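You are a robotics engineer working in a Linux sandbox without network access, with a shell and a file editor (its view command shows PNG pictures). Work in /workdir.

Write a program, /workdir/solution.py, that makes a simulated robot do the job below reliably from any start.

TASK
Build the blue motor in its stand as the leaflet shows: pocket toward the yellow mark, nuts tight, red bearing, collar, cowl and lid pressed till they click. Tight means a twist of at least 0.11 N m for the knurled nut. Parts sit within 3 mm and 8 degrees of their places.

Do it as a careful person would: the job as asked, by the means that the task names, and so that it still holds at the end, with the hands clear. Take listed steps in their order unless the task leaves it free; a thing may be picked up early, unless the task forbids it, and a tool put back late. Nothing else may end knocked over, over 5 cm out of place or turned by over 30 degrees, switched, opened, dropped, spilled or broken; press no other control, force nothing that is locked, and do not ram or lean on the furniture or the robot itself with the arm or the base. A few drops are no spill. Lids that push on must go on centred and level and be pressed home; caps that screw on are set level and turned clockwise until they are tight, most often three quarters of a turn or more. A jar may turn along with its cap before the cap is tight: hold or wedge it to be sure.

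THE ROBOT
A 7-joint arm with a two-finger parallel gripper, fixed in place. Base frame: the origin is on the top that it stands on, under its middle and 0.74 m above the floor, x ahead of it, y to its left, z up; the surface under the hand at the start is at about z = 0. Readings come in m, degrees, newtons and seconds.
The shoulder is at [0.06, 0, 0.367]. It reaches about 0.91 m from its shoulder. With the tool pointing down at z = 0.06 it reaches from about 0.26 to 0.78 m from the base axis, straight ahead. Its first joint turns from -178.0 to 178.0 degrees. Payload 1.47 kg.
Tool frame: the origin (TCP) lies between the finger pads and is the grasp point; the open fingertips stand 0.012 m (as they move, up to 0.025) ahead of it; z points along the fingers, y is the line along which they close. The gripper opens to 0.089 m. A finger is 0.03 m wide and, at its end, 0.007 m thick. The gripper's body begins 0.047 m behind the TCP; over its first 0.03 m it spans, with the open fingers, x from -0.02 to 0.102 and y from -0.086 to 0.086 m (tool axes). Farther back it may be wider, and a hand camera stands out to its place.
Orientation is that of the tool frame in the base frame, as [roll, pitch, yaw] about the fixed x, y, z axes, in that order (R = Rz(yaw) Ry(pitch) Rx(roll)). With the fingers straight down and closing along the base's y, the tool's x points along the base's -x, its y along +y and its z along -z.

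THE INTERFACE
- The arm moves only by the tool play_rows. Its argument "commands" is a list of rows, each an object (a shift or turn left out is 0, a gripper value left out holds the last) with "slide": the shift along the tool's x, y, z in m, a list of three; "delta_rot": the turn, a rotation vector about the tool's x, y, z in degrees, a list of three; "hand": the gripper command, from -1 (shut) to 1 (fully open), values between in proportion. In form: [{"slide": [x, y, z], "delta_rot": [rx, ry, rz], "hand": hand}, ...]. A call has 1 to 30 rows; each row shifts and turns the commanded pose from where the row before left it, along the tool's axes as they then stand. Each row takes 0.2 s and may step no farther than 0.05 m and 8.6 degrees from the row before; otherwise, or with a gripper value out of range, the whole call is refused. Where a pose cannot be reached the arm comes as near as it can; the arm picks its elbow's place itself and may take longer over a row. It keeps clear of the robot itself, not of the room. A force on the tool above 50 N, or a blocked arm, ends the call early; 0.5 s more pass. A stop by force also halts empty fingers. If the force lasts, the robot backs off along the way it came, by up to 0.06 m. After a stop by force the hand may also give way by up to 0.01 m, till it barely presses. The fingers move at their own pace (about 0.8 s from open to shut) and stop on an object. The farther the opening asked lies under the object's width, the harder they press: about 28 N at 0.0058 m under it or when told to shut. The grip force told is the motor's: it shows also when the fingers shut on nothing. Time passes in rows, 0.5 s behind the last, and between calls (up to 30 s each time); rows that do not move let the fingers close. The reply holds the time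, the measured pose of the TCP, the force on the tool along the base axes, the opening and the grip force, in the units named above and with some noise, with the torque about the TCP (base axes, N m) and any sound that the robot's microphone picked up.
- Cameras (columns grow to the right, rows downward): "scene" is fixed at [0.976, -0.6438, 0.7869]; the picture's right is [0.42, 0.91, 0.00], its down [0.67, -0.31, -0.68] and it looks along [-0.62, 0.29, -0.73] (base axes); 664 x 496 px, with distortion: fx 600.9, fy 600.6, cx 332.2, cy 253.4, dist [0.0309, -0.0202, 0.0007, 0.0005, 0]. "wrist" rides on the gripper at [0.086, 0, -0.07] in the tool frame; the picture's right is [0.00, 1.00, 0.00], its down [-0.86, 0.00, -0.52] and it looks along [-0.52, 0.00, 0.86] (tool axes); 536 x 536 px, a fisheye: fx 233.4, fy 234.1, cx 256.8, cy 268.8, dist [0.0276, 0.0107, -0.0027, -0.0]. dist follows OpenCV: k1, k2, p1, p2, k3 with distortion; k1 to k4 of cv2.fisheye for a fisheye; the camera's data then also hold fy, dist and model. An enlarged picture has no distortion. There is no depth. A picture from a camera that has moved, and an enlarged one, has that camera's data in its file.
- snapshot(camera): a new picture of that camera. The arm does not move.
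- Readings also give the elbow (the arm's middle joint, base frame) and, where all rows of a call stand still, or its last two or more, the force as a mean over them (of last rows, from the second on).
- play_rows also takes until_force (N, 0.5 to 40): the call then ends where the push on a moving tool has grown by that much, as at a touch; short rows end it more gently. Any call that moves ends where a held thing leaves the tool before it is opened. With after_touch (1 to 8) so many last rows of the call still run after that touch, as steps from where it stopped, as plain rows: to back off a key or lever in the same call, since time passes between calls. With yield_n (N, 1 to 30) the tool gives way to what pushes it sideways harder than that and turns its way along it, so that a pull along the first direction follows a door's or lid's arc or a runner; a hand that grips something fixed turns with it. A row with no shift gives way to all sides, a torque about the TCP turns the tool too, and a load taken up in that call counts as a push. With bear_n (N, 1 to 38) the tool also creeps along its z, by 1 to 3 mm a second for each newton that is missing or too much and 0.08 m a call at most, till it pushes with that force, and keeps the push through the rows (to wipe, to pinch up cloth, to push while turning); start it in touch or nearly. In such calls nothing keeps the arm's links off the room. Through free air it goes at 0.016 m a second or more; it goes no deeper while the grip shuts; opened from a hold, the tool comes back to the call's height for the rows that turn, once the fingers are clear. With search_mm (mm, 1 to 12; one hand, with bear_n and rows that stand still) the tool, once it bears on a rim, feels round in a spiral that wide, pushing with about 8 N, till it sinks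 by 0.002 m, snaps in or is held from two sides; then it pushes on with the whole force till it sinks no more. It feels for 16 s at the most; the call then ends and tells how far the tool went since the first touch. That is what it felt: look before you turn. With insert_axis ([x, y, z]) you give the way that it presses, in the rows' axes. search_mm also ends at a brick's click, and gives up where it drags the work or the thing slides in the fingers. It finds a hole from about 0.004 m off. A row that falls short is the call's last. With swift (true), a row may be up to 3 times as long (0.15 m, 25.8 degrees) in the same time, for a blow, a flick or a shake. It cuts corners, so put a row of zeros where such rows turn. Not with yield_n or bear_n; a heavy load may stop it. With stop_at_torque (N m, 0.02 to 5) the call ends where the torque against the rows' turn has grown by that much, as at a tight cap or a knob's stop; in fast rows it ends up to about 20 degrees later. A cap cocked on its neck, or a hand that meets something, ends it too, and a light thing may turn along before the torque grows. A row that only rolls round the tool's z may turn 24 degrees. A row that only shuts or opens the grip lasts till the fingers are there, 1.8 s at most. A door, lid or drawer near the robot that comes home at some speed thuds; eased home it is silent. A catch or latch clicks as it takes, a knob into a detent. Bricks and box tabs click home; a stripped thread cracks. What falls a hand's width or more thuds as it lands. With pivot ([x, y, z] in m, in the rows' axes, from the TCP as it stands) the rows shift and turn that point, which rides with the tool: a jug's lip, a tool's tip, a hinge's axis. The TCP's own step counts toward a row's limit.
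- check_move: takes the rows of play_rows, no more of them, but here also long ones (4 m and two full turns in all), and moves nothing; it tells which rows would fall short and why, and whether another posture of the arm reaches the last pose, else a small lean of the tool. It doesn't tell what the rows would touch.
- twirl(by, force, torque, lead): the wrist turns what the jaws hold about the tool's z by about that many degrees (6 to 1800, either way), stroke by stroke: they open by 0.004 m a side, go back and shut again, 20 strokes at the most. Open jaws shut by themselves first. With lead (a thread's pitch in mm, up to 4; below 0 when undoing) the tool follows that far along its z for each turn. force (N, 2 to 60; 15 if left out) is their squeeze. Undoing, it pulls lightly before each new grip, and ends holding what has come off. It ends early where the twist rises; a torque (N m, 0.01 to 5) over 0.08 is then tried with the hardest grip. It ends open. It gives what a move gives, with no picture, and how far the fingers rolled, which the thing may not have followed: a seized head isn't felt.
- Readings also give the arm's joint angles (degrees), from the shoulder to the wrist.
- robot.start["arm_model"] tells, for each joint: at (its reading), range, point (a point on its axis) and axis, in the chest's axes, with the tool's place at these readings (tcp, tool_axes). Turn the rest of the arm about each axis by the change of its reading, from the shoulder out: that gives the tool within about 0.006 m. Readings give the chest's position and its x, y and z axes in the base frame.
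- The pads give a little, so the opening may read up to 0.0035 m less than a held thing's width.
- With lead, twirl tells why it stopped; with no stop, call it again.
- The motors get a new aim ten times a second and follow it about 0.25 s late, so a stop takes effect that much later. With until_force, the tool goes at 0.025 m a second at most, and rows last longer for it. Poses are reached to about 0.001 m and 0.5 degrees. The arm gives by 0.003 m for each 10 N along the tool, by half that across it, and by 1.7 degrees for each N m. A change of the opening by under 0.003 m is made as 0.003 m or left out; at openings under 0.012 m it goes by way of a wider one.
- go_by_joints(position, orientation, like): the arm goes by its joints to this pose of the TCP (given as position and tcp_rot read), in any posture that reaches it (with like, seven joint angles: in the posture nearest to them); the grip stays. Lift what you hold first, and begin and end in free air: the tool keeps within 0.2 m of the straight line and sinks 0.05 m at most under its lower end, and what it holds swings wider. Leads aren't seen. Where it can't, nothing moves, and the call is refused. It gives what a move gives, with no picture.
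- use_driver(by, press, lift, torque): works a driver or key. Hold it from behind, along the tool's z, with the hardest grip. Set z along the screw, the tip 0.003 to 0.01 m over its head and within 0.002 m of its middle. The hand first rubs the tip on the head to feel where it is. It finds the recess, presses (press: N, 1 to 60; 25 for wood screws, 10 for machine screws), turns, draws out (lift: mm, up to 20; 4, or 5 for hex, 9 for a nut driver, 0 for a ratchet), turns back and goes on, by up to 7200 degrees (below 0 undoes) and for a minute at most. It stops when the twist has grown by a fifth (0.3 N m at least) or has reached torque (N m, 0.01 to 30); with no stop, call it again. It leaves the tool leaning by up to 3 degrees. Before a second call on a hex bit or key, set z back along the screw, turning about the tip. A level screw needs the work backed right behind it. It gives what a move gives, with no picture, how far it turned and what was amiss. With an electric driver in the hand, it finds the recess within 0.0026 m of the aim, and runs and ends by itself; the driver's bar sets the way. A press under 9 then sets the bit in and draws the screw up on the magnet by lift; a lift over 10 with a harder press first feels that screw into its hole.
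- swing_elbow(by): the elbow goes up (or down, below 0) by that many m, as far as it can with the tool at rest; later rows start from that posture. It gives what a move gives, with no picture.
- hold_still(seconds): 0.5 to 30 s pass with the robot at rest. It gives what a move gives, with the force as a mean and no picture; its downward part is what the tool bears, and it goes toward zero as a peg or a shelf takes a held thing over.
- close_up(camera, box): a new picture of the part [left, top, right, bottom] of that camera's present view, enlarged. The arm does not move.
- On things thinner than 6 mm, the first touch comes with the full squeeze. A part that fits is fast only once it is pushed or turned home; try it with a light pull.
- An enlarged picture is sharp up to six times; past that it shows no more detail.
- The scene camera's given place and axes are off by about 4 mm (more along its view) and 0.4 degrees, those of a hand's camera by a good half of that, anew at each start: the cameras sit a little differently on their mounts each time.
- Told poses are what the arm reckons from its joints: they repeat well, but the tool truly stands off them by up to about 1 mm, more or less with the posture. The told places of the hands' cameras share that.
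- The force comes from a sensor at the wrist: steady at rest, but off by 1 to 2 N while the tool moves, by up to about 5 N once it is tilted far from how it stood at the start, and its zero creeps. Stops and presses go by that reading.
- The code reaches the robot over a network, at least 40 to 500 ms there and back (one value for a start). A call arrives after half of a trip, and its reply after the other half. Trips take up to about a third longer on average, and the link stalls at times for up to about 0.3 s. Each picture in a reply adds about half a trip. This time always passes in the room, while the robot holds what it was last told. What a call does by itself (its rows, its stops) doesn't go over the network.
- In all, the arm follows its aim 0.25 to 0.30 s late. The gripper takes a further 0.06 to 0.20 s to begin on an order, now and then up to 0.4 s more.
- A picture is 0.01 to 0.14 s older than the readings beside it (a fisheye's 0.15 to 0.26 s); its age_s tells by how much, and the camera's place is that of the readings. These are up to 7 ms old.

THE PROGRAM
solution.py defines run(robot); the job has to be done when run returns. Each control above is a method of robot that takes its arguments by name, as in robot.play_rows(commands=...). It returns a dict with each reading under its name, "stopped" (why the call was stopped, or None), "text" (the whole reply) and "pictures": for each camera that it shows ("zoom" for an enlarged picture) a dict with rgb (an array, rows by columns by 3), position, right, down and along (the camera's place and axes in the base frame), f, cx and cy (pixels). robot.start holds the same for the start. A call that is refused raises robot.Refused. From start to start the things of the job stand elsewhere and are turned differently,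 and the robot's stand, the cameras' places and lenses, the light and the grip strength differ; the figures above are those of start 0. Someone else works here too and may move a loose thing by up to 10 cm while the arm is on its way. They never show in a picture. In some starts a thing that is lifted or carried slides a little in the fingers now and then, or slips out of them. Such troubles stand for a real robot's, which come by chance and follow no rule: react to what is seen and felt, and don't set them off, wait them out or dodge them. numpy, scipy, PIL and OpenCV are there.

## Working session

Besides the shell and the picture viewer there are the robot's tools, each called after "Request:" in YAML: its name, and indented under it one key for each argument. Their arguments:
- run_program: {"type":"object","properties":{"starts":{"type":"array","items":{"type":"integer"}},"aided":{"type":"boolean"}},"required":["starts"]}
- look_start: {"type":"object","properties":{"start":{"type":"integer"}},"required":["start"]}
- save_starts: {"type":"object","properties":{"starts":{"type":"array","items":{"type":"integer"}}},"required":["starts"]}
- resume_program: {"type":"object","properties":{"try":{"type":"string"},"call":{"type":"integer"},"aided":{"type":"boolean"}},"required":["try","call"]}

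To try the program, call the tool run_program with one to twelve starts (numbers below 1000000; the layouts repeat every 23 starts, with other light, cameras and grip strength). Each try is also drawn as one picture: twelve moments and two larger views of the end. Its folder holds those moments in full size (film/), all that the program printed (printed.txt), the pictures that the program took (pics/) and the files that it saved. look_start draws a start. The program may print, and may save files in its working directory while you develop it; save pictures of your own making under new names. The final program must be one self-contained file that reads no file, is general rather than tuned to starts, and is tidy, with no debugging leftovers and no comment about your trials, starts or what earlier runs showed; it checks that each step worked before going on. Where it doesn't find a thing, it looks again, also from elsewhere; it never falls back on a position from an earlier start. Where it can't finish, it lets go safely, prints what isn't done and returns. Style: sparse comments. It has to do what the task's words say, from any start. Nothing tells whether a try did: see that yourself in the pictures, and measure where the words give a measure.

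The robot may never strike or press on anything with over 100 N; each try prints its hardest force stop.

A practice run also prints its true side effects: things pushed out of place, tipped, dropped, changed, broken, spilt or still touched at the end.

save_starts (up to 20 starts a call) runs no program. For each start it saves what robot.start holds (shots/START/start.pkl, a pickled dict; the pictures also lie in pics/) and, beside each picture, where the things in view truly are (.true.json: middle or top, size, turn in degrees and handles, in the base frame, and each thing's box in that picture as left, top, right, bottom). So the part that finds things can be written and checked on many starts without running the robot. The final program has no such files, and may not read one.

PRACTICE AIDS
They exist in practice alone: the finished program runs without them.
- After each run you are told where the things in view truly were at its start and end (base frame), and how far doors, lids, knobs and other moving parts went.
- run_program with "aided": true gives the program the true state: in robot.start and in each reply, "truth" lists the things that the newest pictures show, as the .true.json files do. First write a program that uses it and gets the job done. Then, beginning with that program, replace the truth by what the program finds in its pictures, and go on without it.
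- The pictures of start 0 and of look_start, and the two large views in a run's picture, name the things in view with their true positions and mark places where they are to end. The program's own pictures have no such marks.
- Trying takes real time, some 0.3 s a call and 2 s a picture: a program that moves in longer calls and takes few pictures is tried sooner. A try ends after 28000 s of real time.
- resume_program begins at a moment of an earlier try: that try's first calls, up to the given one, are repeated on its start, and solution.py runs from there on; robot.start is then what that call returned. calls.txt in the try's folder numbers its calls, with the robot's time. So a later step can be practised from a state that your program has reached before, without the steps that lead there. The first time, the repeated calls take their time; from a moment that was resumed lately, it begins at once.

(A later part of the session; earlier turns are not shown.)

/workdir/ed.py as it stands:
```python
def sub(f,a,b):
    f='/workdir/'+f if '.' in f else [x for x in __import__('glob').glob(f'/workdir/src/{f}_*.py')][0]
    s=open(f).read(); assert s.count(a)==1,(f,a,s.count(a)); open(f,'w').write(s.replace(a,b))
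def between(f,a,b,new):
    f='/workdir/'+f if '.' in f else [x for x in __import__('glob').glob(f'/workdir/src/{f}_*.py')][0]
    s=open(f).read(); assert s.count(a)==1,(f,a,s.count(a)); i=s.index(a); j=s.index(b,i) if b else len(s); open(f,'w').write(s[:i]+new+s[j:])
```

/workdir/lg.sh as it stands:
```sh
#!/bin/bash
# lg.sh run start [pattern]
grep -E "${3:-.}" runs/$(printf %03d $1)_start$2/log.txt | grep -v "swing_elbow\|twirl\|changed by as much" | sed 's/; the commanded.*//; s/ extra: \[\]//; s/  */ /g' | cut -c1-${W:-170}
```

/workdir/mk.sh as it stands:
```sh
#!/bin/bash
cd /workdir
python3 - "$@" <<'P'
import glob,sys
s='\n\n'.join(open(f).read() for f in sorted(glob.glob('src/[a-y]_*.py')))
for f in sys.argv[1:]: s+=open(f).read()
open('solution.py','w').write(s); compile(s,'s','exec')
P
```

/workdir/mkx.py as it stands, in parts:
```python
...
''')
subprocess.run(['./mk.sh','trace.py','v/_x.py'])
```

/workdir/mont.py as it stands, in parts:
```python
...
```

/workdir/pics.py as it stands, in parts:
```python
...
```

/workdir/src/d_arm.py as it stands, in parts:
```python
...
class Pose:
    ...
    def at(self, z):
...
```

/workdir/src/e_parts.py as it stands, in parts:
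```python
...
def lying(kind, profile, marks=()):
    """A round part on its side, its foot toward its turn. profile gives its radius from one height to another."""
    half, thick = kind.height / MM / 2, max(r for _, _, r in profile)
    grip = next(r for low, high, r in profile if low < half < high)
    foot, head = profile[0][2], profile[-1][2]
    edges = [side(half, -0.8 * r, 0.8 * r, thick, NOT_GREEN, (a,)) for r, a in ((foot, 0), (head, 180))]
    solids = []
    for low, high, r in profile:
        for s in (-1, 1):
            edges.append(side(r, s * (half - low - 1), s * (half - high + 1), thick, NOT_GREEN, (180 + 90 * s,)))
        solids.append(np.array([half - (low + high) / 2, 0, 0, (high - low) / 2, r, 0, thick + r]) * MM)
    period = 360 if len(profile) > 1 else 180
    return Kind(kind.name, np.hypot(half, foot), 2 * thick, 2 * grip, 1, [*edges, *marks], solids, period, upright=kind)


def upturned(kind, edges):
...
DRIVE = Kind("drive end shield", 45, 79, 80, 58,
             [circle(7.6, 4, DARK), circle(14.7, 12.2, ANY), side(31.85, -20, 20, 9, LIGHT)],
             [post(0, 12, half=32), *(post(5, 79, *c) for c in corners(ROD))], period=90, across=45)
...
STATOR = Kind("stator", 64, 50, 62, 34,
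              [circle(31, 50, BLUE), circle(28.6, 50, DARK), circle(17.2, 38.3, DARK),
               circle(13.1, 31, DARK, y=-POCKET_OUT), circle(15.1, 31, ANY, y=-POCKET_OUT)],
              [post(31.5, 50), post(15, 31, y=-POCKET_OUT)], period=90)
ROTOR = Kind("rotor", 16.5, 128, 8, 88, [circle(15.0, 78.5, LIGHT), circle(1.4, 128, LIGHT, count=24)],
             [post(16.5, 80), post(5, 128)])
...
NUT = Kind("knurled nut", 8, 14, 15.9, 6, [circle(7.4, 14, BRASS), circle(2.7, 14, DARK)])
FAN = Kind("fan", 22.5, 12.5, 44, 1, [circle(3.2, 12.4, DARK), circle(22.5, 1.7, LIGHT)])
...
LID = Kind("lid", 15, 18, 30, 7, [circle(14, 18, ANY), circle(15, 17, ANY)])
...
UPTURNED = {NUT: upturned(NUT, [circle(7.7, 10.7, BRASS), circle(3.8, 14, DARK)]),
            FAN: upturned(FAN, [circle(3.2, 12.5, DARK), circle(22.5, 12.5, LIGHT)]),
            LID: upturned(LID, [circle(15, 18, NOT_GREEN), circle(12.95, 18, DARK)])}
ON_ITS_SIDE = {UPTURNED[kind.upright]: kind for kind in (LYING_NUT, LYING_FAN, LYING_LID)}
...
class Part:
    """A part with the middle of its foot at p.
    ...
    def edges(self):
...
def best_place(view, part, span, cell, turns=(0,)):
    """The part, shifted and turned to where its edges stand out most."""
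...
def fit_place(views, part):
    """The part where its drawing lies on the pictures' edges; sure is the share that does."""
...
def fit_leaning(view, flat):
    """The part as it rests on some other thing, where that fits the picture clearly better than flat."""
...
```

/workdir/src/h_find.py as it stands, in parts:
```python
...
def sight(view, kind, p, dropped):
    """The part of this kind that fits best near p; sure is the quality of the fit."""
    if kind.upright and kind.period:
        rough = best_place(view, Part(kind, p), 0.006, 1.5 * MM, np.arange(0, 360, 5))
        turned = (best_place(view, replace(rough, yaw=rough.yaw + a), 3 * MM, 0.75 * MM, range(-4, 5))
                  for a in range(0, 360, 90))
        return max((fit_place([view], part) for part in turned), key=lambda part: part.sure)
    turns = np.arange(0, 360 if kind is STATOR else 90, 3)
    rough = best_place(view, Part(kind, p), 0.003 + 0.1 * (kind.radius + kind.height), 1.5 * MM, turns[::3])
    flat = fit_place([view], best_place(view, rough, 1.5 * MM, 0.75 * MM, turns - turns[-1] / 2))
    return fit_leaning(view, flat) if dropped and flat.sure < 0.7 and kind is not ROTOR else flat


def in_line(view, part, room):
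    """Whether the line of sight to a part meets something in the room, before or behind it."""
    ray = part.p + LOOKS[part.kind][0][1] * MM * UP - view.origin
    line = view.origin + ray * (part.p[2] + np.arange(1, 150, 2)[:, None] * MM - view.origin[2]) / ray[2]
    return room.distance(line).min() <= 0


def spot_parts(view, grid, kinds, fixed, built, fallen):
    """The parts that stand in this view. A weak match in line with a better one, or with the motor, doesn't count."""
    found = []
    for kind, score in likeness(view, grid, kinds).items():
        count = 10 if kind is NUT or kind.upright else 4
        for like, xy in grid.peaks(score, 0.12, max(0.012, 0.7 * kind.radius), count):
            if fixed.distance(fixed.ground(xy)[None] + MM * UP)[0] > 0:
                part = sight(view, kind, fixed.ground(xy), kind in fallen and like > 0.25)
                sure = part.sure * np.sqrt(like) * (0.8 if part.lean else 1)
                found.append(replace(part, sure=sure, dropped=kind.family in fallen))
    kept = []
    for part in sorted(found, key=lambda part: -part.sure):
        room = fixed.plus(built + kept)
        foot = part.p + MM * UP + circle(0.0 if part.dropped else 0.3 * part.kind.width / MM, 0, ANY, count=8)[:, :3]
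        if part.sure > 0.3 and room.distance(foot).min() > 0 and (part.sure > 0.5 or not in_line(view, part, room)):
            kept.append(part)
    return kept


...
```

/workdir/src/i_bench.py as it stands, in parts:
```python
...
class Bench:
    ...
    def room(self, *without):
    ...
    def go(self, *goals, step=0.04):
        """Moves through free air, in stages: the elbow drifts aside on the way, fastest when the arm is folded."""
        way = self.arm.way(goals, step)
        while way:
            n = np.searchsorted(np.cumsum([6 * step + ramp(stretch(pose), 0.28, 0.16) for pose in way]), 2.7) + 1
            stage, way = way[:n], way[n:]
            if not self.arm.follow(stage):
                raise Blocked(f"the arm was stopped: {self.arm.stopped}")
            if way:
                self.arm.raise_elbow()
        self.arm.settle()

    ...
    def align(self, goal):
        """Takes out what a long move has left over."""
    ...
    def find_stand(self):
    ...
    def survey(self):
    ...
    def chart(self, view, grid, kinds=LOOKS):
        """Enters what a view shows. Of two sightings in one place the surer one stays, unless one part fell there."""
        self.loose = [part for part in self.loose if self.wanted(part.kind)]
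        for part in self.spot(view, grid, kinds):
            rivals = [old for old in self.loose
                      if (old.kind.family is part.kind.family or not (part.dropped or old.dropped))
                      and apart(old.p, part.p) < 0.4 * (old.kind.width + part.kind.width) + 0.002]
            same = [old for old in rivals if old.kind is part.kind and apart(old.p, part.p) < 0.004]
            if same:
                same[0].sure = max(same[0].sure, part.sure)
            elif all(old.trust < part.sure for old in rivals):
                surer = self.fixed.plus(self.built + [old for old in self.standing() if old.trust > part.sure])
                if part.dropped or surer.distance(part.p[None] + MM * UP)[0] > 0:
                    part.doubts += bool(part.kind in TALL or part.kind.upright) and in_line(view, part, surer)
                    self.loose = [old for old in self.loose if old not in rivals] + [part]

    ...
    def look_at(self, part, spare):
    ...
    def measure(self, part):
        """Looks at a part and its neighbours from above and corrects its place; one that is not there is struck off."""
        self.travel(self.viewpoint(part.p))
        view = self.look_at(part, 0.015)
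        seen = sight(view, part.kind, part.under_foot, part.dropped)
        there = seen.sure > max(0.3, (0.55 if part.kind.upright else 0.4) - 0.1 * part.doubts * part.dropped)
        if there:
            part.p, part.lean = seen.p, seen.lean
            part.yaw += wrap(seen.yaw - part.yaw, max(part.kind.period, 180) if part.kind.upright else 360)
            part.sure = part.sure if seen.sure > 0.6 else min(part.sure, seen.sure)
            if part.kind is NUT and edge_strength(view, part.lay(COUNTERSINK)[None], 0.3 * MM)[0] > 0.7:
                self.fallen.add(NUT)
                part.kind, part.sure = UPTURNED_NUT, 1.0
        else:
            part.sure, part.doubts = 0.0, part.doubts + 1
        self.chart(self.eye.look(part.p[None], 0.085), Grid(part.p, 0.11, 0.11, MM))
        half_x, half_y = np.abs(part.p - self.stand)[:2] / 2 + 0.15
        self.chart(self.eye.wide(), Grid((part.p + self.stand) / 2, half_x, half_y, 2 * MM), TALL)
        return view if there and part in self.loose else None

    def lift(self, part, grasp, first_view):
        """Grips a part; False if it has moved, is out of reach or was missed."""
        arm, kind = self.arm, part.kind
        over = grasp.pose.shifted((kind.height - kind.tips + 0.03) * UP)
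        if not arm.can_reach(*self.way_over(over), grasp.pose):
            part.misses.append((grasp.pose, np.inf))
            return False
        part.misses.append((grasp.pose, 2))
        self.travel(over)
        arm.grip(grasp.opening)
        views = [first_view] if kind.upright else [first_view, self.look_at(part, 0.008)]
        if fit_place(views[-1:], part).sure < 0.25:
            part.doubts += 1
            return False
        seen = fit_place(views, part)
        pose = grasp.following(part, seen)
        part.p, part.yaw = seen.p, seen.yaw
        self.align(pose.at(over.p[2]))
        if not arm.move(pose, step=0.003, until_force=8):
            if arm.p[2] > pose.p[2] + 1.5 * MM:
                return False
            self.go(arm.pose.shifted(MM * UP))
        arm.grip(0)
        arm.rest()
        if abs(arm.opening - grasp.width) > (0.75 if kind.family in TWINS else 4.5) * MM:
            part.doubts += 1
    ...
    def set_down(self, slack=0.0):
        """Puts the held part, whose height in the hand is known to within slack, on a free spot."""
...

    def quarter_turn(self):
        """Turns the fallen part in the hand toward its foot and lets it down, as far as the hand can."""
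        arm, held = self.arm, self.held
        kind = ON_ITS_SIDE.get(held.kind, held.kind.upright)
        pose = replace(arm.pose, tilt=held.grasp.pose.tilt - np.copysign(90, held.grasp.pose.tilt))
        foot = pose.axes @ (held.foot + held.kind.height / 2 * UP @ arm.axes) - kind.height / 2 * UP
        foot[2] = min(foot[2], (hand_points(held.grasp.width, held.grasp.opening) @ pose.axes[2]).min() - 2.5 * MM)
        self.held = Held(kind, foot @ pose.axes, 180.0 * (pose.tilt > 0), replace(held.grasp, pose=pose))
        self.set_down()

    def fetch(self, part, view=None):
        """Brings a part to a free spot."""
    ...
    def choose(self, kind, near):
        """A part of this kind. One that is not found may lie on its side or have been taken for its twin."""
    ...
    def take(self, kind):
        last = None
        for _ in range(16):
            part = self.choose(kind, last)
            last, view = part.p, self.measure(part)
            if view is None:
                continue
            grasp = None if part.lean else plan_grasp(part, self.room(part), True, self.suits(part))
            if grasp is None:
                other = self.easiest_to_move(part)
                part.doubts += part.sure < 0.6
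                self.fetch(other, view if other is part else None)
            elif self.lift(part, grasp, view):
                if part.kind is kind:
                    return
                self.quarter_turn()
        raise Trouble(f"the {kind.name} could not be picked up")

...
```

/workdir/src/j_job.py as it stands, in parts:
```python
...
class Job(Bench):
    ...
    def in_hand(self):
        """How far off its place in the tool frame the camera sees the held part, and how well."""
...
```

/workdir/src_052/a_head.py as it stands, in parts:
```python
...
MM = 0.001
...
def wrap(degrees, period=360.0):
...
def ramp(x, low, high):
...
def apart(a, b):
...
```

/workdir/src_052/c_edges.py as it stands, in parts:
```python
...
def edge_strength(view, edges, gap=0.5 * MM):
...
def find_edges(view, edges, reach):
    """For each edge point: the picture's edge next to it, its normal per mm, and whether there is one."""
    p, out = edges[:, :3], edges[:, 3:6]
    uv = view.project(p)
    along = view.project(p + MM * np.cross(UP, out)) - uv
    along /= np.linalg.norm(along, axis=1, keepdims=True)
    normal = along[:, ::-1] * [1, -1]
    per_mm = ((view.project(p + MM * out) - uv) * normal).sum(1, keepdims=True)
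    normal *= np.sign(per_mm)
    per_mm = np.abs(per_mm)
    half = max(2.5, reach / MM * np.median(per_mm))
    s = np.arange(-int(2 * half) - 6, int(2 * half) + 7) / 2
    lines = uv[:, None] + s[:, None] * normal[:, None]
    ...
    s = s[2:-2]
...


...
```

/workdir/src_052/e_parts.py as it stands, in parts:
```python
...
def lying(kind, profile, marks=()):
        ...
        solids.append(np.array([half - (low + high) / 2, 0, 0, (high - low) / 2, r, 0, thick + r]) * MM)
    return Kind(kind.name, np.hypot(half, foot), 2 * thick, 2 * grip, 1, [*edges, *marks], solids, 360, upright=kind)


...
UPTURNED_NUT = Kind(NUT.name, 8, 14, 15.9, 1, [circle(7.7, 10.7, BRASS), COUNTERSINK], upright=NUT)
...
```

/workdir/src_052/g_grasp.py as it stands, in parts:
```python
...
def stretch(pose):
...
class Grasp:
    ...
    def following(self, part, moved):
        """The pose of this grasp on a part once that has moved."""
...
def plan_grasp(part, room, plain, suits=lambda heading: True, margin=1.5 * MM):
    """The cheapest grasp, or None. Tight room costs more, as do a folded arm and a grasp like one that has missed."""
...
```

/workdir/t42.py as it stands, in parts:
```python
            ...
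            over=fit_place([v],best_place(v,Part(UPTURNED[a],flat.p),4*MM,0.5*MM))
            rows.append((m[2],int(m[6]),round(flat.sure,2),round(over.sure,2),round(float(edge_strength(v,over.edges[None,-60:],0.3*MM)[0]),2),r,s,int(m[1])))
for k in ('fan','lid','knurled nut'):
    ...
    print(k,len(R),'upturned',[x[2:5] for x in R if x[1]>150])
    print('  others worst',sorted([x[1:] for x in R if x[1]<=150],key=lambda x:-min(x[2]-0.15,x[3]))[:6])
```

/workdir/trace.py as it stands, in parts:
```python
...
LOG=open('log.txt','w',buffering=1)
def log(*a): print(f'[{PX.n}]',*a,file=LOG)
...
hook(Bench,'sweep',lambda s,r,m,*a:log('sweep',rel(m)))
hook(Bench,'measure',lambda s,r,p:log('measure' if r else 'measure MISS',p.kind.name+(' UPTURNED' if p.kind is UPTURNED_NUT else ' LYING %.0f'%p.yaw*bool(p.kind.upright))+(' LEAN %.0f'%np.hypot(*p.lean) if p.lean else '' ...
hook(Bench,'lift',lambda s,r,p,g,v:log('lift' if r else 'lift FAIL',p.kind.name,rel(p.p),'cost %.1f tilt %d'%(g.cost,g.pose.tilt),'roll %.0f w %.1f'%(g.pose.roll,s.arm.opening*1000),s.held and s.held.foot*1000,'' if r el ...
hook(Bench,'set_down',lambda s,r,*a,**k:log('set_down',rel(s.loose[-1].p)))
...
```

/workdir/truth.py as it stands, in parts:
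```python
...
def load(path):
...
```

```bash
cd /workdir && PYTHONPATH=. python3 - <<'P'
from ed import *
between('h','    turns = np.arange(0, 360 if kind is STATOR','def in_line','''    dropped, kind = dropped or kind.upright, kind.family
    turns = np.arange(0, 360 if kind is STATOR else 90, 3)
    rough = best_place(view, Part(kind, p), 0.003 + 0.1 * (kind.radius + kind.height), 1.5 * MM, turns[::3])
    flat = fit_place([view], best_place(view, rough, 1.5 * MM, 0.75 * MM, turns - turns[-1] / 2))
    if dropped and kind in UPTURNED:
        over = fit_place([view], best_place(view, Part(UPTURNED[kind], flat.p), 4 * MM, 0.5 * MM))
        if over.sure > 0.85 and edge_strength(view, over.edges[None], 0.3 * MM)[0] > 0.7:
            return over
    return fit_leaning(view, flat) if dropped and flat.sure < 0.7 and kind is not ROTOR else flat


''')
sub('h','found.append(replace(part, sure=sure,','found.append(replace(part, kind=kind, sure=sure,')
between('i','            part.p, part.lean = seen.p, seen.lean','        else:\n            part.sure, part.doubts','''            part.kind, part.p, part.lean = seen.kind, seen.p, seen.lean
            part.yaw += wrap(seen.yaw - part.yaw, 180 if part.kind.period == 180 else 360)
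            part.sure = part.sure if seen.sure > 0.6 else min(part.sure, seen.sure)
''')
sub('i','same = [old for old in rivals if old.kind is part.kind and apart(old.p, part.p) < 0.004]',
'''same = [old for old in rivals
                    if old.kind in (part.kind, UPTURNED.get(part.kind)) and apart(old.p, part.p) < 0.004]''')
sub('i','''replace(held.grasp, pose=pose))
        self.set_down()
''','''replace(held.grasp, pose=pose))
        self.set_down()
        self.loose[-1].dropped = True
''')
sub('trace.py',"' UPTURNED' if p.kind is UPTURNED_NUT else","' UPTURNED' if p.kind in ON_ITS_SIDE else")
P
sed -i 's/over.edges\[None,-60:\]/over.edges[None]/' t42.py; python3 t42.py | cut -c1-330; cat exp*.py | tail -30; ls exp*.py
```

```text
fan 116 upturned [(0.59, 1.0, 1.0), (0.5, 1.0, 1.0), (0.5, 1.0, 1.0)]
  others worst [(0, 0.97, 0.73, 0.74, 52, 544, 95), (0, 0.97, 0.72, 0.73, 48, 406, 99), (0, 0.52, 0.68, 0.75, 44, 202, 611), (0, 0.5, 0.68, 0.84, 51, 509, 609), (0, 0.93, 0.62, 0.63, 44, 204, 601), (0, 0.98, 0.62, 0.59, 51, 521, 88)]
lid 55 upturned [(0.42, 1.0, 0.83), (0.39, 1.0, 0.79), (0.43, 1.0, 0.79), (0.49, 1.0, 0.79), (0.44, 1.0, 0.79), (0.45, 1.0, 0.77), (0.42, 1.0, 0.79), (0.47, 1.0, 0.8)]
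  others worst [(0, 1.0, 0.5, 0.32, 44, 204, 799), (0, 0.98, 0.5, 0.31, 47, 309, 79), (0, 1.0, 0.5, 0.31, 51, 511, 809), (0, 1.0, 0.5, 0.31, 52, 520, 910), (0, 1.0, 0.5, 0.29, 44, 207, 732), (0, 1.0, 0.5, 0.29, 47, 306, 792)]
knurled nut 272 upturned [(1.0, 1.0, 1.0), (1.0, 1.0, 0.98), (1.0, 1.0, 1.0), (0.78, 0.96, 0.97), (0.57, 0.68, 0.42), (1.0, 1.0, 0.97), (1.0, 1.0, 0.97), (1.0, 1.0, 0.99), (1.0, 1.0, 0.99), (1.0, 1.0, 0.99), (1.0, 1.0, 0.99)]
  others worst [(0, 1.0, 0.71, 0.55, 44, 55, 478), (0, 1.0, 0.67, 0.61, 47, 304, 554), (0, 1.0, 0.66, 0.51, 44, 206, 367), (0, 1.0, 0.66, 0.62, 44, 209, 485), (0, 1.0, 0.65, 0.54, 47, 308, 446), (0, 1.0, 0.65, 0.62, 51, 511, 578)]
    job.find_stand()
    print(out[0][2])
    pickle.dump((job.stand,job.yaw,job.eye.gain,out),open('cam.pkl','wb'))


def run(robot):
    np.set_printoptions(precision=1,suppress=True)
    a=Arm(robot); p0=a.tips
    for f in (10,15,18,21,24,27,30,34):
        if a.clicked: break
        r=a.bear(f,2.4,yield_n=8)
        print(f,(a.tips-p0)*1000,r['mean force'],r['tcp_rot'],r['moment'],r['grip_width'],r['grip_force'],a.clicked)
def experiment(robot):
    job=restore(robot,KINDS[:3]); a=job.arm
    job.go(a.pose.shifted(0.025*UP),step=0.017)
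    d=a.axes.T@(0.017*toward(job.yaw+170))
    a.note(robot.play_rows(commands=[{'slide':d.tolist()}]*2+[{'slide':d.tolist(),'hand':0.2}]+[{'slide':d.tolist()}]*3),True)
    p=a.p.copy()
    for k in range(3):
        a.rest(2); r=robot.snapshot(camera='wrist'); print([(t['centre'],t['tilt'],t['yaw']) for t in r['truth'] if 'cage' in t['name']])
    c=np.array([t for t in r['truth'] if 'cage' in t['name']][0]['centre'])
    job.sweep(at_height(c,0),0.14,0.14)
    job.travel(job.viewpoint(c)); a.rest(); job.eye.look(c[None],0.08)
    job.go(Pose(at_height(c,0.15),azimuth(c)+60)); a.rest(); job.eye.look(c[None],0.08)
    print([t for t in PX.truth if 'cage' in t['name']])
def experiment(robot):
    job=restore(robot,KINDS[:4]); a=job.arm; job.fallen.add(NUT); job.built.append(Part(CAPACITOR,job.place_of(CAPACITOR)))
    job.survey()
    job.loose=[p for p in job.loose if p.kind is not NUT]; job.built+=[Part(NUT,job.stand)]*3
    job.take(NUT); job.in_hand(); job.set_down()
exp1.py
exp10.py
exp11.py
exp2.py
exp3.py
exp4.py
exp5.py
exp6.py
exp7.py
exp8.py
exp9.py
```

```bash
cd /workdir && sed -i 's/key=lambda x:-min(x\[2\]-0.15,x\[3\]))\[:6\]/key=lambda x:-x[2])[:3]/' t42.py && python3 t42.py | grep others | cut -c1-200
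cat > exp12.py <<'P'


def build(job):
    job.find_stand(); job.frame=Part(DRIVE,job.stand,job.yaw); job.survey()
    for kind in (LID,FAN,NUT):
      try:
        log('==== flip',kind.name)
        job.fallen.add(kind)
        fake=upturned(kind,[kind.edges]); ON_ITS_SIDE[fake]=ON_ITS_SIDE[UPTURNED[kind]]
        part=job.choose(kind,None)
        for _ in range(3):
            v=job.measure(part); part.kind=fake
            g=plan_grasp(part,job.room(part),True); part.kind=kind
            if g: break
            job.fetch(part); part=job.choose(kind,None)
        part.kind=fake
        if kind is NUT: job.loose=[p for p in job.loose if p.kind is not NUT]+[part]; job.built+=[Part(NUT,job.stand)]*3
        assert job.lift(part,g,v); job.quarter_turn()
        part=job.loose[-1]; y=part.yaw
        v=job.measure(part)
        if kind is NUT: part.yaw=y+wrap(part.yaw-y,180); v=job.look_at(part,0.015)
        g=plan_grasp(part,job.room(part),True)
        if g and job.lift(part,g,v): job.quarter_turn()
        log('==== right it',kind.name)
        job.take(kind); job.in_hand(); job.set_down()
      except Exception: traceback.print_exc(file=LOG)
Job.build=build
P
./mk.sh trace.py exp12.py
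```

```text
  others worst [(0, 0.97, 0.73, 0.74, 52, 544, 95), (0, 0.97, 0.72, 0.73, 48, 406, 99), (0, 0.52, 0.68, 0.75, 44, 202, 611)]
  others worst [(0, 1.0, 0.54, 0.27, 44, 201, 830), (0, 1.0, 0.53, 0.22, 47, 300, 765), (0, 1.0, 0.53, 0.21, 52, 544, 883)]
  others worst [(0, 1.0, 0.71, 0.55, 44, 55, 478), (0, 1.0, 0.67, 0.46, 44, 55, 104), (0, 1.0, 0.67, 0.61, 47, 304, 554)]
```

Request:
run_program:
  starts: [600,601,602,604]
  aided: true

```text
start 600: the program ran to its end; ended at 1376 s after 956 calls; force stops 0; side effects: none; picture: runs/053_start600/film.png
truly, at the start (base frame, m): drive end shield middle [0.271, -0.004, 0.04], turned -160.0 degrees; blue motor stator middle [0.427, 0.263, 0.025], turned -92.0 degrees; cage rotor middle [0.541, -0.052, 0.064], turned 136.0 degrees; bearing spacer middle [0.552, 0.05, 0.004], turned -159.0 degrees; green sealed bearing middle [0.795, 0.095, 0.004], turned 133.0 degrees; fan end shield middle [0.875, 0.134, 0.009], turned -105.0 degrees; cooling fan middle [0.809, -0.026, 0.006], turned 105.0 degrees; little yellow capacitor middle [0.429, 0.144, 0.022], turned 42.0 degrees; red sealed bearing middle [0.624, 0.238, 0.004], turned 63.0 degrees; knurled nut middle [0.272, 0.204, 0.007], turned -53.0 degrees; knurled nut middle [0.35, -0.049, 0.007], turned 79.0 degrees; knurled nut middle [0.712, -0.06, 0.007], turned -102.0 degrees; knurled nut middle [0.461, 0.024, 0.007], turned 55.0 degrees; fan collar middle [0.789, 0.051, 0.004], turned 69.0 degrees; blue fan cowl middle [0.655, 0.021, 0.018], turned 153.0 degrees; pocket lid middle [0.292, 0.137, 0.009], turned -21.0 degrees
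truly, at the end (base frame, m): drive end shield middle [0.271, -0.004, 0.04], turned -160.0 degrees; blue motor stator middle [0.427, 0.263, 0.025], turned -92.0 degrees; cage rotor middle [0.541, -0.052, 0.064], turned 136.0 degrees; bearing spacer middle [0.552, 0.05, 0.004], turned -159.0 degrees; green sealed bearing middle [0.795, 0.095, 0.004], turned 133.0 degrees; fan end shield middle [0.875, 0.134, 0.009], turned -105.0 degrees; cooling fan middle [0.414, -0.024, 0.006], turned 98.0 degrees; little yellow capacitor middle [0.429, 0.144, 0.022], turned 42.0 degrees; red sealed bearing middle [0.624, 0.238, 0.004], turned 63.0 degrees; knurled nut middle [0.272, 0.204, 0.007], turned -53.0 degrees; knurled nut middle [0.355, -0.054, 0.007], turned 78.0 degrees; knurled nut middle [0.712, -0.06, 0.007], turned -102.0 degrees; knurled nut middle [0.379, 0.043, 0.008], turned -141.0 degrees; fan collar middle [0.789, 0.051, 0.004], turned 69.0 degrees; blue fan cowl middle [0.655, 0.021, 0.018], turned 153.0 degrees; pocket lid middle [0.31, 0.125, 0.015], turned 30.0 degrees
solution.py:222: RuntimeWarning: invalid value encountered in divide
  along /= np.linalg.norm(along, axis=1, keepdims=True)
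solution.py:240: RuntimeWarning: invalid value encountered in divide
  return uv + offset[:, None] * normal, normal / per_mm, good
built 3 calls 956 real 1168 cpu 492

start 601: the program ran to its end; ended at 426 s after 289 calls; force stops 0; side effects: none; picture: runs/053_start601/film.png
truly, at the start (base frame, m): drive end shield middle [-0.007, -0.348, 0.04], turned -79.0 degrees; blue motor stator middle [0.091, -0.186, 0.025], turned 123.0 degrees; cage rotor middle [0.373, -0.364, 0.064], turned -163.0 degrees; bearing spacer middle [0.209, -0.302, 0.004], turned 49.0 degrees; green sealed bearing middle [0.228, -0.342, 0.004], turned 50.0 degrees; fan end shield middle [0.209, -0.636, 0.009], turned -132.0 degrees; cooling fan middle [0.237, -0.543, 0.006], turned 37.0 degrees; little yellow capacitor middle [0.167, -0.233, 0.022], turned 4.0 degrees; red sealed bearing middle [0.135, -0.556, 0.004], turned 114.0 degrees; knurled nut middle [0.019, -0.527, 0.007], turned -86.0 degrees; knurled nut middle [0.103, -0.514, 0.007], turned -41.0 degrees; knurled nut middle [0.452, -0.7, 0.007], turned 25.0 degrees; knurled nut middle [0.104, -0.596, 0.007], turned -151.0 degrees; fan collar middle [0.268, -0.323, 0.004], turned 144.0 degrees; blue fan cowl middle [0.408, -0.595, 0.018], turned 55.0 degrees; pocket lid middle [0.244, -0.255, 0.009], turned 65.0 degrees
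truly, at the end (base frame, m): drive end shield middle [-0.007, -0.348, 0.04], turned -79.0 degrees; blue motor stator middle [0.091, -0.186, 0.025], turned 123.0 degrees; cage rotor middle [0.373, -0.364, 0.064], turned -163.0 degrees; bearing spacer middle [0.209, -0.302, 0.004], turned 49.0 degrees; green sealed bearing middle [0.228, -0.342, 0.004], turned 50.0 degrees; fan end shield middle [0.209, -0.636, 0.009], turned -132.0 degrees; cooling fan middle [0.337, -0.588, 0.006], turned 178.0 degrees; little yellow capacitor middle [0.167, -0.233, 0.022], turned 4.0 degrees; red sealed bearing middle [0.135, -0.556, 0.004], turned 114.0 degrees; knurled nut middle [0.022, -0.523, 0.007], turned -85.0 degrees; knurled nut middle [0.07, -0.59, 0.008], turned -159.0 degrees; knurled nut middle [0.452, -0.7, 0.007], turned 25.0 degrees; knurled nut middle [0.104, -0.596, 0.007], turned -151.0 degrees; fan collar middle [0.268, -0.323, 0.004], turned 144.0 degrees; blue fan cowl middle [0.408, -0.595, 0.018], turned 55.0 degrees; pocket lid middle [-0.075, -0.238, 0.009], turned -146.0 degrees
built 3 calls 289 real 297 cpu 78

start 602: the program ran to its end; ended at 252 s after 163 calls; force stops 0; side effects: none; picture: runs/053_start602/film.png
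truly, at the start (base frame, m): drive end shield middle [0.422, 0.187, 0.04], turned 160.0 degrees; blue motor stator middle [0.183, 0.248, 0.025], turned 51.0 degrees; cage rotor middle [0.734, 0.526, 0.064], turned -83.0 degrees; bearing spacer middle [0.54, 0.534, 0.004], turned 85.0 degrees; green sealed bearing middle [0.269, 0.254, 0.004], turned -140.0 degrees; fan end shield middle [0.644, 0.469, 0.009], turned 179.0 degrees; cooling fan middle [0.314, 0.498, 0.006], turned 146.0 degrees; little yellow capacitor middle [0.278, 0.385, 0.022], turned 82.0 degrees; red sealed bearing middle [0.547, 0.248, 0.004], turned 107.0 degrees; knurled nut middle [0.205, 0.452, 0.007], turned 121.0 degrees; knurled nut middle [0.383, 0.081, 0.007], turned -142.0 degrees; knurled nut middle [0.497, 0.228, 0.007], turned 65.0 degrees; knurled nut middle [0.307, 0.224, 0.007], turned -168.0 degrees; fan collar middle [0.599, 0.577, 0.004], turned -119.0 degrees; blue fan cowl middle [0.471, 0.389, 0.018], turned 69.0 degrees; pocket lid middle [0.472, 0.281, 0.009], turned -168.0 degrees
truly, at the end (base frame, m): drive end shield middle [0.421, 0.188, 0.04], turned 160.0 degrees; blue motor stator middle [0.183, 0.248, 0.025], turned 51.0 degrees; cage rotor middle [0.734, 0.526, 0.064], turned -83.0 degrees; bearing spacer middle [0.54, 0.534, 0.004], turned 85.0 degrees; green sealed bearing middle [0.269, 0.254, 0.004], turned -140.0 degrees; fan end shield middle [0.644, 0.469, 0.009], turned 179.0 degrees; cooling fan middle [0.267, 0.487, 0.021], turned 124.0 degrees; little yellow capacitor middle [0.278, 0.385, 0.022], turned 82.0 degrees; red sealed bearing middle [0.547, 0.248, 0.004], turned 107.0 degrees; knurled nut middle [0.205, 0.452, 0.007], turned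 121.0 degrees; knurled nut middle [0.383, 0.081, 0.007], turned -142.0 degrees; knurled nut middle [0.497, 0.228, 0.007], turned 65.0 degrees; knurled nut middle [0.303, 0.199, 0.008], turned -172.0 degrees; fan collar middle [0.599, 0.577, 0.004], turned -119.0 degrees; blue fan cowl middle [0.471, 0.389, 0.018], turned 69.0 degrees; pocket lid middle [0.326, 0.522, 0.015], turned -54.0 degrees
built 3 calls 163 real 181 cpu 44

start 604: the program ran to its end; ended at 778 s after 485 calls; force stops 0; side effects: none; picture: runs/053_start604/film.png
truly, at the start (base frame, m): drive end shield middle [0.3, 0.063, 0.04], turned -145.0 degrees; blue motor stator middle [0.178, 0.053, 0.025], turned 42.0 degrees; cage rotor middle [0.197, 0.151, 0.064], turned -139.0 degrees; bearing spacer middle [0.286, 0.228, 0.004], turned -64.0 degrees; green sealed bearing middle [0.456, 0.128, 0.004], turned 6.0 degrees; fan end shield middle [0.595, 0.362, 0.009], turned -134.0 degrees; cooling fan middle [0.698, 0.424, 0.006], turned 107.0 degrees; little yellow capacitor middle [0.531, 0.423, 0.022], turned 87.0 degrees; red sealed bearing middle [0.257, 0.002, 0.004], turned 58.0 degrees; knurled nut middle [0.23, 0.094, 0.007], turned 23.0 degrees; knurled nut middle [0.283, -0.056, 0.007], turned 95.0 degrees; knurled nut middle [0.369, 0.032, 0.007], turned -48.0 degrees; knurled nut middle [0.301, 0.296, 0.007], turned -27.0 degrees; fan collar middle [0.507, 0.175, 0.004], turned 164.0 degrees; blue fan cowl middle [0.588, 0.51, 0.018], turned -49.0 degrees; pocket lid middle [0.382, -0.045, 0.009], turned -62.0 degrees
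truly, at the end (base frame, m): drive end shield middle [0.3, 0.063, 0.04], turned -145.0 degrees; blue motor stator middle [0.178, 0.053, 0.025], turned 42.0 degrees; cage rotor middle [0.197, 0.151, 0.064], turned -139.0 degrees; bearing spacer middle [0.286, 0.228, 0.004], turned -64.0 degrees; green sealed bearing middle [0.456, 0.128, 0.004], turned 6.0 degrees; fan end shield middle [0.595, 0.362, 0.009], turned -134.0 degrees; cooling fan middle [0.603, 0.153, 0.006], turned 152.0 degrees; little yellow capacitor middle [0.531, 0.423, 0.022], turned 87.0 degrees; red sealed bearing middle [0.257, 0.002, 0.004], turned 58.0 degrees; knurled nut middle [0.23, 0.094, 0.007], turned 23.0 degrees; knurled nut middle [0.283, -0.056, 0.007], turned 95.0 degrees; knurled nut middle [0.369, 0.032, 0.007], turned -48.0 degrees; knurled nut middle [0.499, 0.236, 0.007], turned -33.0 degrees; fan collar middle [0.507, 0.175, 0.004], turned 164.0 degrees; blue fan cowl middle [0.588, 0.51, 0.018], turned -49.0 degrees; pocket lid middle [0.425, -0.007, 0.009], turned -68.0 degrees
built 3 calls 485 real 542 cpu 172
```

```bash
cd /workdir && for s in 600 602; do echo == $s; W=150 ./lg.sh 53 $s "====|measure|lift|set_down|Error|Trouble|TROUBLE" | sed 's/extra.*//; s/ z\[.*\] tilt/ tilt/' | head -24; done
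```

```text
== 600
[61] ==== flip lid
[67] measure lid [-258.6 11.3 0. ] 0.87 TRUE [-257.9 11.6 9. ] tilt0 yaw-21.0
[82] lift lid [-258.6 11.3 0. ] cost 1.5 tilt 60 roll -93 w 29.5 [-16.1 -0. 24.8] 
[91] set_down [-239.9 0.2 0. ]
[98] measure MISS lid LYING -60 [-239.9 0.2 0. ] 0.00 TRUE [-239.9 0.6 15. ] tilt90 yaw30.0
[98] ==== right it lid
[103] measure MISS lid LYING 299 [-242.4 4. 0. ] 0.39 TRUE [-239.9 0.6 15. ] tilt90 yaw30.0
[117] measure MISS lid LYING 299 [-242.4 4. 0. ] 0.54 TRUE [-239.9 0.6 15. ] tilt90 yaw30.0
[131] measure lid LYING 299 [-242.3 4.4 0. ] 0.50 TRUE [-239.9 0.6 15. ] tilt90 yaw30.0
[145] lift lid [-242.3 4.4 0. ] cost 1.5 tilt 60 roll -92 w 30.1 [-14.8 0. 28.7] 
[154] set_down [-240.3 0.3 0. ]
[162] measure lid UPTURNED [-240.4 -0.1 0. ] 1.00 TRUE [-239.9 -0.4 9. ] tilt180 yaw81.0
[178] lift lid [-240.4 -0.1 0. ] cost 1.5 tilt 60 roll -93 w 29.5 [-15.9 -0. 25.6] 
[187] set_down [-239.9 0.4 0. ]
[195] measure MISS lid LYING -60 [-239.9 0.4 0. ] 0.00 TRUE [-238.9 0.6 15. ] tilt90 yaw30.0
[200] measure MISS lid LYING 299 [-241.5 4.2 0. ] 0.46 TRUE [-238.9 0.6 15. ] tilt90 yaw30.0
[214] measure MISS lid LYING 121 [-239.2 0.6 0. ] 0.00 TRUE [-238.9 0.6 15. ] tilt90 yaw30.0
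[219] measure MISS lid LYING 299 [-241.9 4.6 0. ] 0.50 TRUE [-238.9 0.6 15. ] tilt90 yaw30.0
[233] measure MISS lid LYING 301 [-239.7 0.5 0. ] 0.00 TRUE [-238.9 0.6 15. ] tilt90 yaw30.0
[238] measure MISS lid LYING 480 [-241.4 4.1 0. ] 0.46 TRUE [-238.9 0.6 15. ] tilt90 yaw30.0
[252] measure MISS lid LYING 481 [-239.4 0.5 0. ] 0.00 TRUE [-238.9 0.6 15. ] tilt90 yaw30.0
[257] measure MISS lid LYING 300 [-241.8 4.2 0. ] 0.37 TRUE [-238.9 0.6 15. ] tilt90 yaw30.0
[271] measure MISS lid LYING 120 [-239.4 0.5 0. ] 0.40 TRUE [-238.9 0.6 15. ] tilt90 yaw30.0
[285] measure lid LYING 120 [-241.4 4.2 0. ] 0.48 TRUE [-238.9 0.6 15. ] tilt90 yaw30.0
== 602
[62] ==== flip lid
[67] measure lid [ 32.4 -109.3 0. ] 0.97 TRUE [ 32.7 -109.8 9. ] tilt0 yaw-168.0
[77] lift lid [ 32.4 -109.3 0. ] cost 2.0 tilt 60 roll 121 w 29.7 [-15.4 0. 24.5] 
[84] set_down [ 133.7 -104.9 0. ]
[90] measure lid LYING 155 [ 134.7 -105.8 0. ] 1.00 TRUE [ 134.6 -105.4 15. ] tilt90 yaw-115.0
[100] lift lid [ 134.7 -105.8 0. ] cost 4.0 tilt -30 roll -60 w 30.0 [ 6.6 0. 31.6] 
[103] * play_rows {} the forearm leant on something, up to 24 N | stops so far: 1 | stopped in row 11: the arm was blocked (forearm on something outsi
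 if g and job.lift(part,g,v): job.quarter_turn()
 self.set_down()
 File "solution.py", line 1318, in set_down
<run_path>.Blocked: the arm was stopped: stopped in row 11: the arm was blocked (forearm on something outside)
[103] ==== flip fan
[109] measure fan [ 74.4 155.2 0. ] 0.93 TRUE [ 74.1 155.5 6. ] tilt0 yaw146.0
[116] lift fan [ 74.4 155.2 0. ] cost 2.0 tilt 52 roll -30 w 41.7 [-16.8 0. 24. ] 
[123] set_down [ 29.9 180.5 0. ]
[128] measure MISS fan LYING 38 [ 29.9 180.5 0. ] 0.35 TRUE [ 33. 180.9 21. ] tilt100 yaw124.0
 if g and job.lift(part,g,v): job.quarter_turn()
 File "solution.py", line 1242, in lift
AttributeError: 'NoneType' object has no attribute 'project'
[132] ==== flip knurled nut
[139] measure knurled nut [-125.1 -33.7 0. ] 0.99 TRUE [-124.3 -33.6 7. ] tilt0 yaw-168.0
[150] lift knurled nut [-125.1 -33.7 0. ] cost 4.0 tilt -30 roll 60 w 16.0 [14.3 0. 27.6] 
[158] set_down [-165.3 -74.8 0. ]
 v=job.measure(part)
```

```bash
cd /workdir && awk '$1>=96 && $1<=104' runs/053_start602/joints.txt | cut -c1-110; grep "^\[103\]" runs/053_start602/log.txt | head -1 | cut -c1-400; grep via runs/053_start602/log.txt | sed -n 2p; grep -n " 10[0-4] " runs/053_start602/calls.txt | head -5; python3 - <<'P'
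import pickle
c=pickle.load(open('runs/053_start602/cal.pkl','rb')); print(c[0],c[1],c[4],c[5])
P
python3 pics.py 4 0.6 53:600:96 53:600:101 53:602:88 53:602:126
```

```text
96 r 0.60 az 36 z 0.09 roll -60 tilt -30 [39, 62, -21, 64, 41, 81, 34] out -0.00 wall -0.066
97 r 0.60 az 36 z 0.09 roll -60 tilt -30 [39, 62, -21, 64, 41, 81, 34] out -0.00 wall -0.066
98 r 0.60 az 36 z 0.03 roll -61 tilt -30 [38, 69, -19, 62, 42, 76, 33] out -0.01 wall -0.071
99 r 0.60 az 36 z 0.03 roll -61 tilt -30 [38, 69, -19, 62, 42, 76, 33] out -0.01 wall -0.071
100 r 0.60 az 36 z 0.03 roll -61 tilt -30 [38, 69, -19, 62, 42, 76, 33] out -0.01 wall -0.071
102 r 0.62 az 35 z 0.06 roll -0 tilt 32 [33, 48, 8, 113, 28, -15, -28] out -0.00 wall -0.064
103 r 0.63 az 35 z 0.06 roll 24 tilt 58 [-12, 72, 40, 114, -26, -32, -41] out -0.19 wall -0.242
104 r 0.49 az 60 z 0.19 roll 2 tilt 6 [45, 13, 15, 128, -6, 33, 2] out -0.02 wall -0.004
[103]    * play_rows {} the forearm leant on something, up to 24 N | stops so far: 1 | stopped in row 11: the arm was blocked (forearm on something outside); the commanded pose is now the measured one
[101]   via [ 138.1 -115.3] [ 138.1 -115.3] [ 165.1 -124.8]
[0.37131428 0.33559498 0.        ] 44.92031609936352 [0.19947375 0.51198448 0.        ] 48.92031609936352
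```

View /workdir/v/a.png

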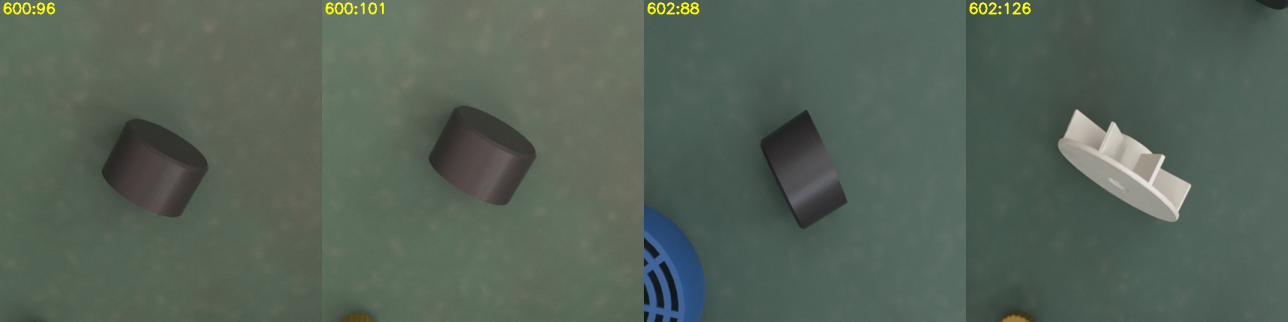

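View /workdir/runs/053_start602/film.png

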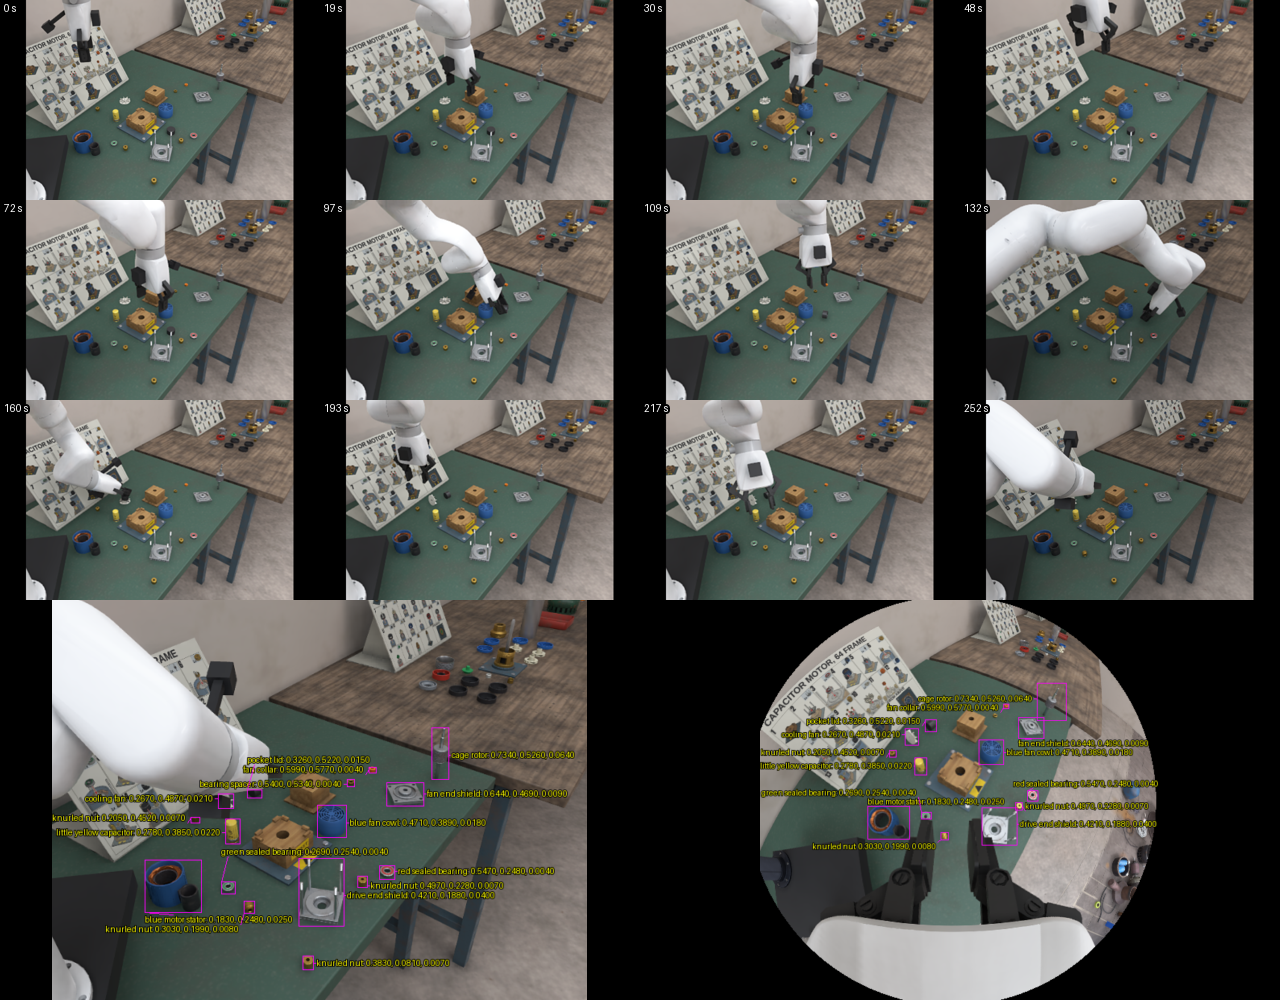

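```bash
cd /workdir && PYTHONPATH=. python3 - <<'P'
from ed import *
sub('e','''    period = 360 if len(profile) > 1 else 180
''','')
sub('e','solids, period, upright=kind)','solids, 360, upright=kind)')
between('i','            part.kind, part.p, part.lean = seen.kind','            part.sure = part.sure if','''            part.kind, part.p, part.yaw, part.lean = seen.kind, seen.p, seen.yaw, seen.lean
''')
sub('h','if over.sure > 0.85 and edge_strength(view, over.edges[None], 0.3 * MM)[0] > 0.7:','if over.sure > 0.85:')
sub('i','def lift(self, part, grasp, first_view):','def lift(self, part, grasp, first_view=None):')
between('i','        views = [first_view] if kind.upright','        self.align(pose.at(over.p[2]))','''        seen = part
        if not kind.upright:
            view = self.look_at(part, 0.008)
            if fit_place([view], part).sure < 0.25:
                part.doubts += 1
                return False
            seen = fit_place([first_view, view], part)
        pose = grasp.following(part, seen)
        part.p, part.yaw = seen.p, seen.yaw
''')
sub('i','''    def quarter_turn(self):
        """Turns the fallen part in the hand toward its foot and lets it down, as far as the hand can."""''',
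'''    def set_upright(self):
        """Gives the fallen part in the hand a quarter turn and lets it down; an upturned one needs two."""''')
sub('i','''        self.loose[-1].dropped = True
''','''        part = self.loose[-1]
        part.dropped = True
        grasp = kind.upright and plan_grasp(part, self.room(part), True)
        if grasp and self.lift(part, grasp):
            self.set_upright()
''')
sub('i','                self.quarter_turn()','                self.set_upright()')
between('i','        """Moves through free air, in stages','            stage, way =','''        """Moves through free air, in stages: the elbow drifts aside, fastest with the arm folded or the hand aslant."""
        way = self.arm.way(goals, step)
        while way:
            drift = [6 * step + ramp(stretch(pose), 0.28, 0.16) + ramp(pose.tilt, 10, 40) for pose in way]
            n = np.searchsorted(np.cumsum(drift), 2.7) + 1
''')
sub('trace.py',"lambda s,r,p,g,v:log('lift'","lambda s,r,p,g,v=None:log('lift'")
between('exp12.py','        assert job.lift','        log(\'==== right','''        assert job.lift(part,g,v); job.set_upright()
''')
sub('c','''    along /= np.linalg.norm(along, axis=1, keepdims=True)
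''','''    along /= np.linalg.norm(along, axis=1, keepdims=True) + 1e-9
''')
sub('c','''    per_mm = np.abs(per_mm)
''','''    per_mm = np.abs(per_mm) + 1e-9
''')
P
for s in 601 604; do echo == $s; W=150 ./lg.sh 53 $s "====|measure|lift|set_down|Error|Trouble|TROUBLE" | sed 's/extra.*//; s/ z\[.*\] tilt/ tilt/' | grep -A9 "flip knurled"; done; ./mk.sh trace.py exp12.py
```

```text
== 601
[213] ==== flip knurled nut
[219] measure knurled nut [ 36.4 -115.8 0. ] 1.00 TRUE [ 36. -115.5 7. ] tilt0 yaw-41.0
[228] lift knurled nut [ 36.4 -115.8 0. ] cost 1.0 tilt 60 roll 61 w 15.5 [-17.8 -0. 24.5] 
[235] set_down [ 14.3 -165.4 0. ]
[241] measure knurled nut LYING 145 [ 12.9 -161.1 0. ] 1.00 TRUE [ 12.6 -161.4 8. ] tilt90 yaw-125.0 
[257] lift FAIL knurled nut [ 12.9 -161.1 0. ] cost 5.1 tilt -30 roll -124 w 28.8 None 2TRUE [ 12.6 -161.4 8. ] tilt90 yaw-125.0
[257] ==== right it knurled nut
[264] measure MISS knurled nut UPTURNED [ 36.4 -115.8 0. ] 0.00 TRUE [ 94.6 -172.9 7. ] tilt0 yaw-151.0 
[269] measure knurled nut [ -14.6 -184.4 0. ] 1.00 TRUE [ -14.4 -184. 7. ] tilt0 yaw-86.0 
[281] lift knurled nut [ -14.6 -184.5 0. ] cost 1.0 tilt 0 roll 60 w 16.0 [-0. 0. 31.] 
== 604
[426] ==== flip knurled nut
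[432] measure knurled nut [ 21.7 121.6 0. ] 1.00 TRUE [ 22.3 121.5 7. ] tilt0 yaw-27.0 
[440] lift knurled nut [ 21.7 121.6 0. ] cost 3.0 tilt -30 roll 0 w 15.5 [12.4 0. 27.8] 
[447] set_down [119.8 -74.3 0. ]
[454] measure MISS knurled nut LYING 267 [119.8 -74.3 0. ] 0.00 TRUE [130. -59.4 7. ] tilt0 yaw-33.0 
[456] ==== right it knurled nut
[462] measure MISS knurled nut UPTURNED [ 21.7 121.6 0. ] 0.00 TRUE [130. -59.4 7. ] tilt0 yaw-33.0 
[467] measure knurled nut [129.5 -59.2 0. ] 1.00 TRUE [130. -59.4 7. ] tilt0 yaw-33.0 
[477] lift knurled nut [129.5 -59.1 0. ] cost 0.0 tilt 0 roll 0 w 16.0 [ 0.2 -0. 31.8] 
[484] set_down [120.4 -60.6 0. ]
```

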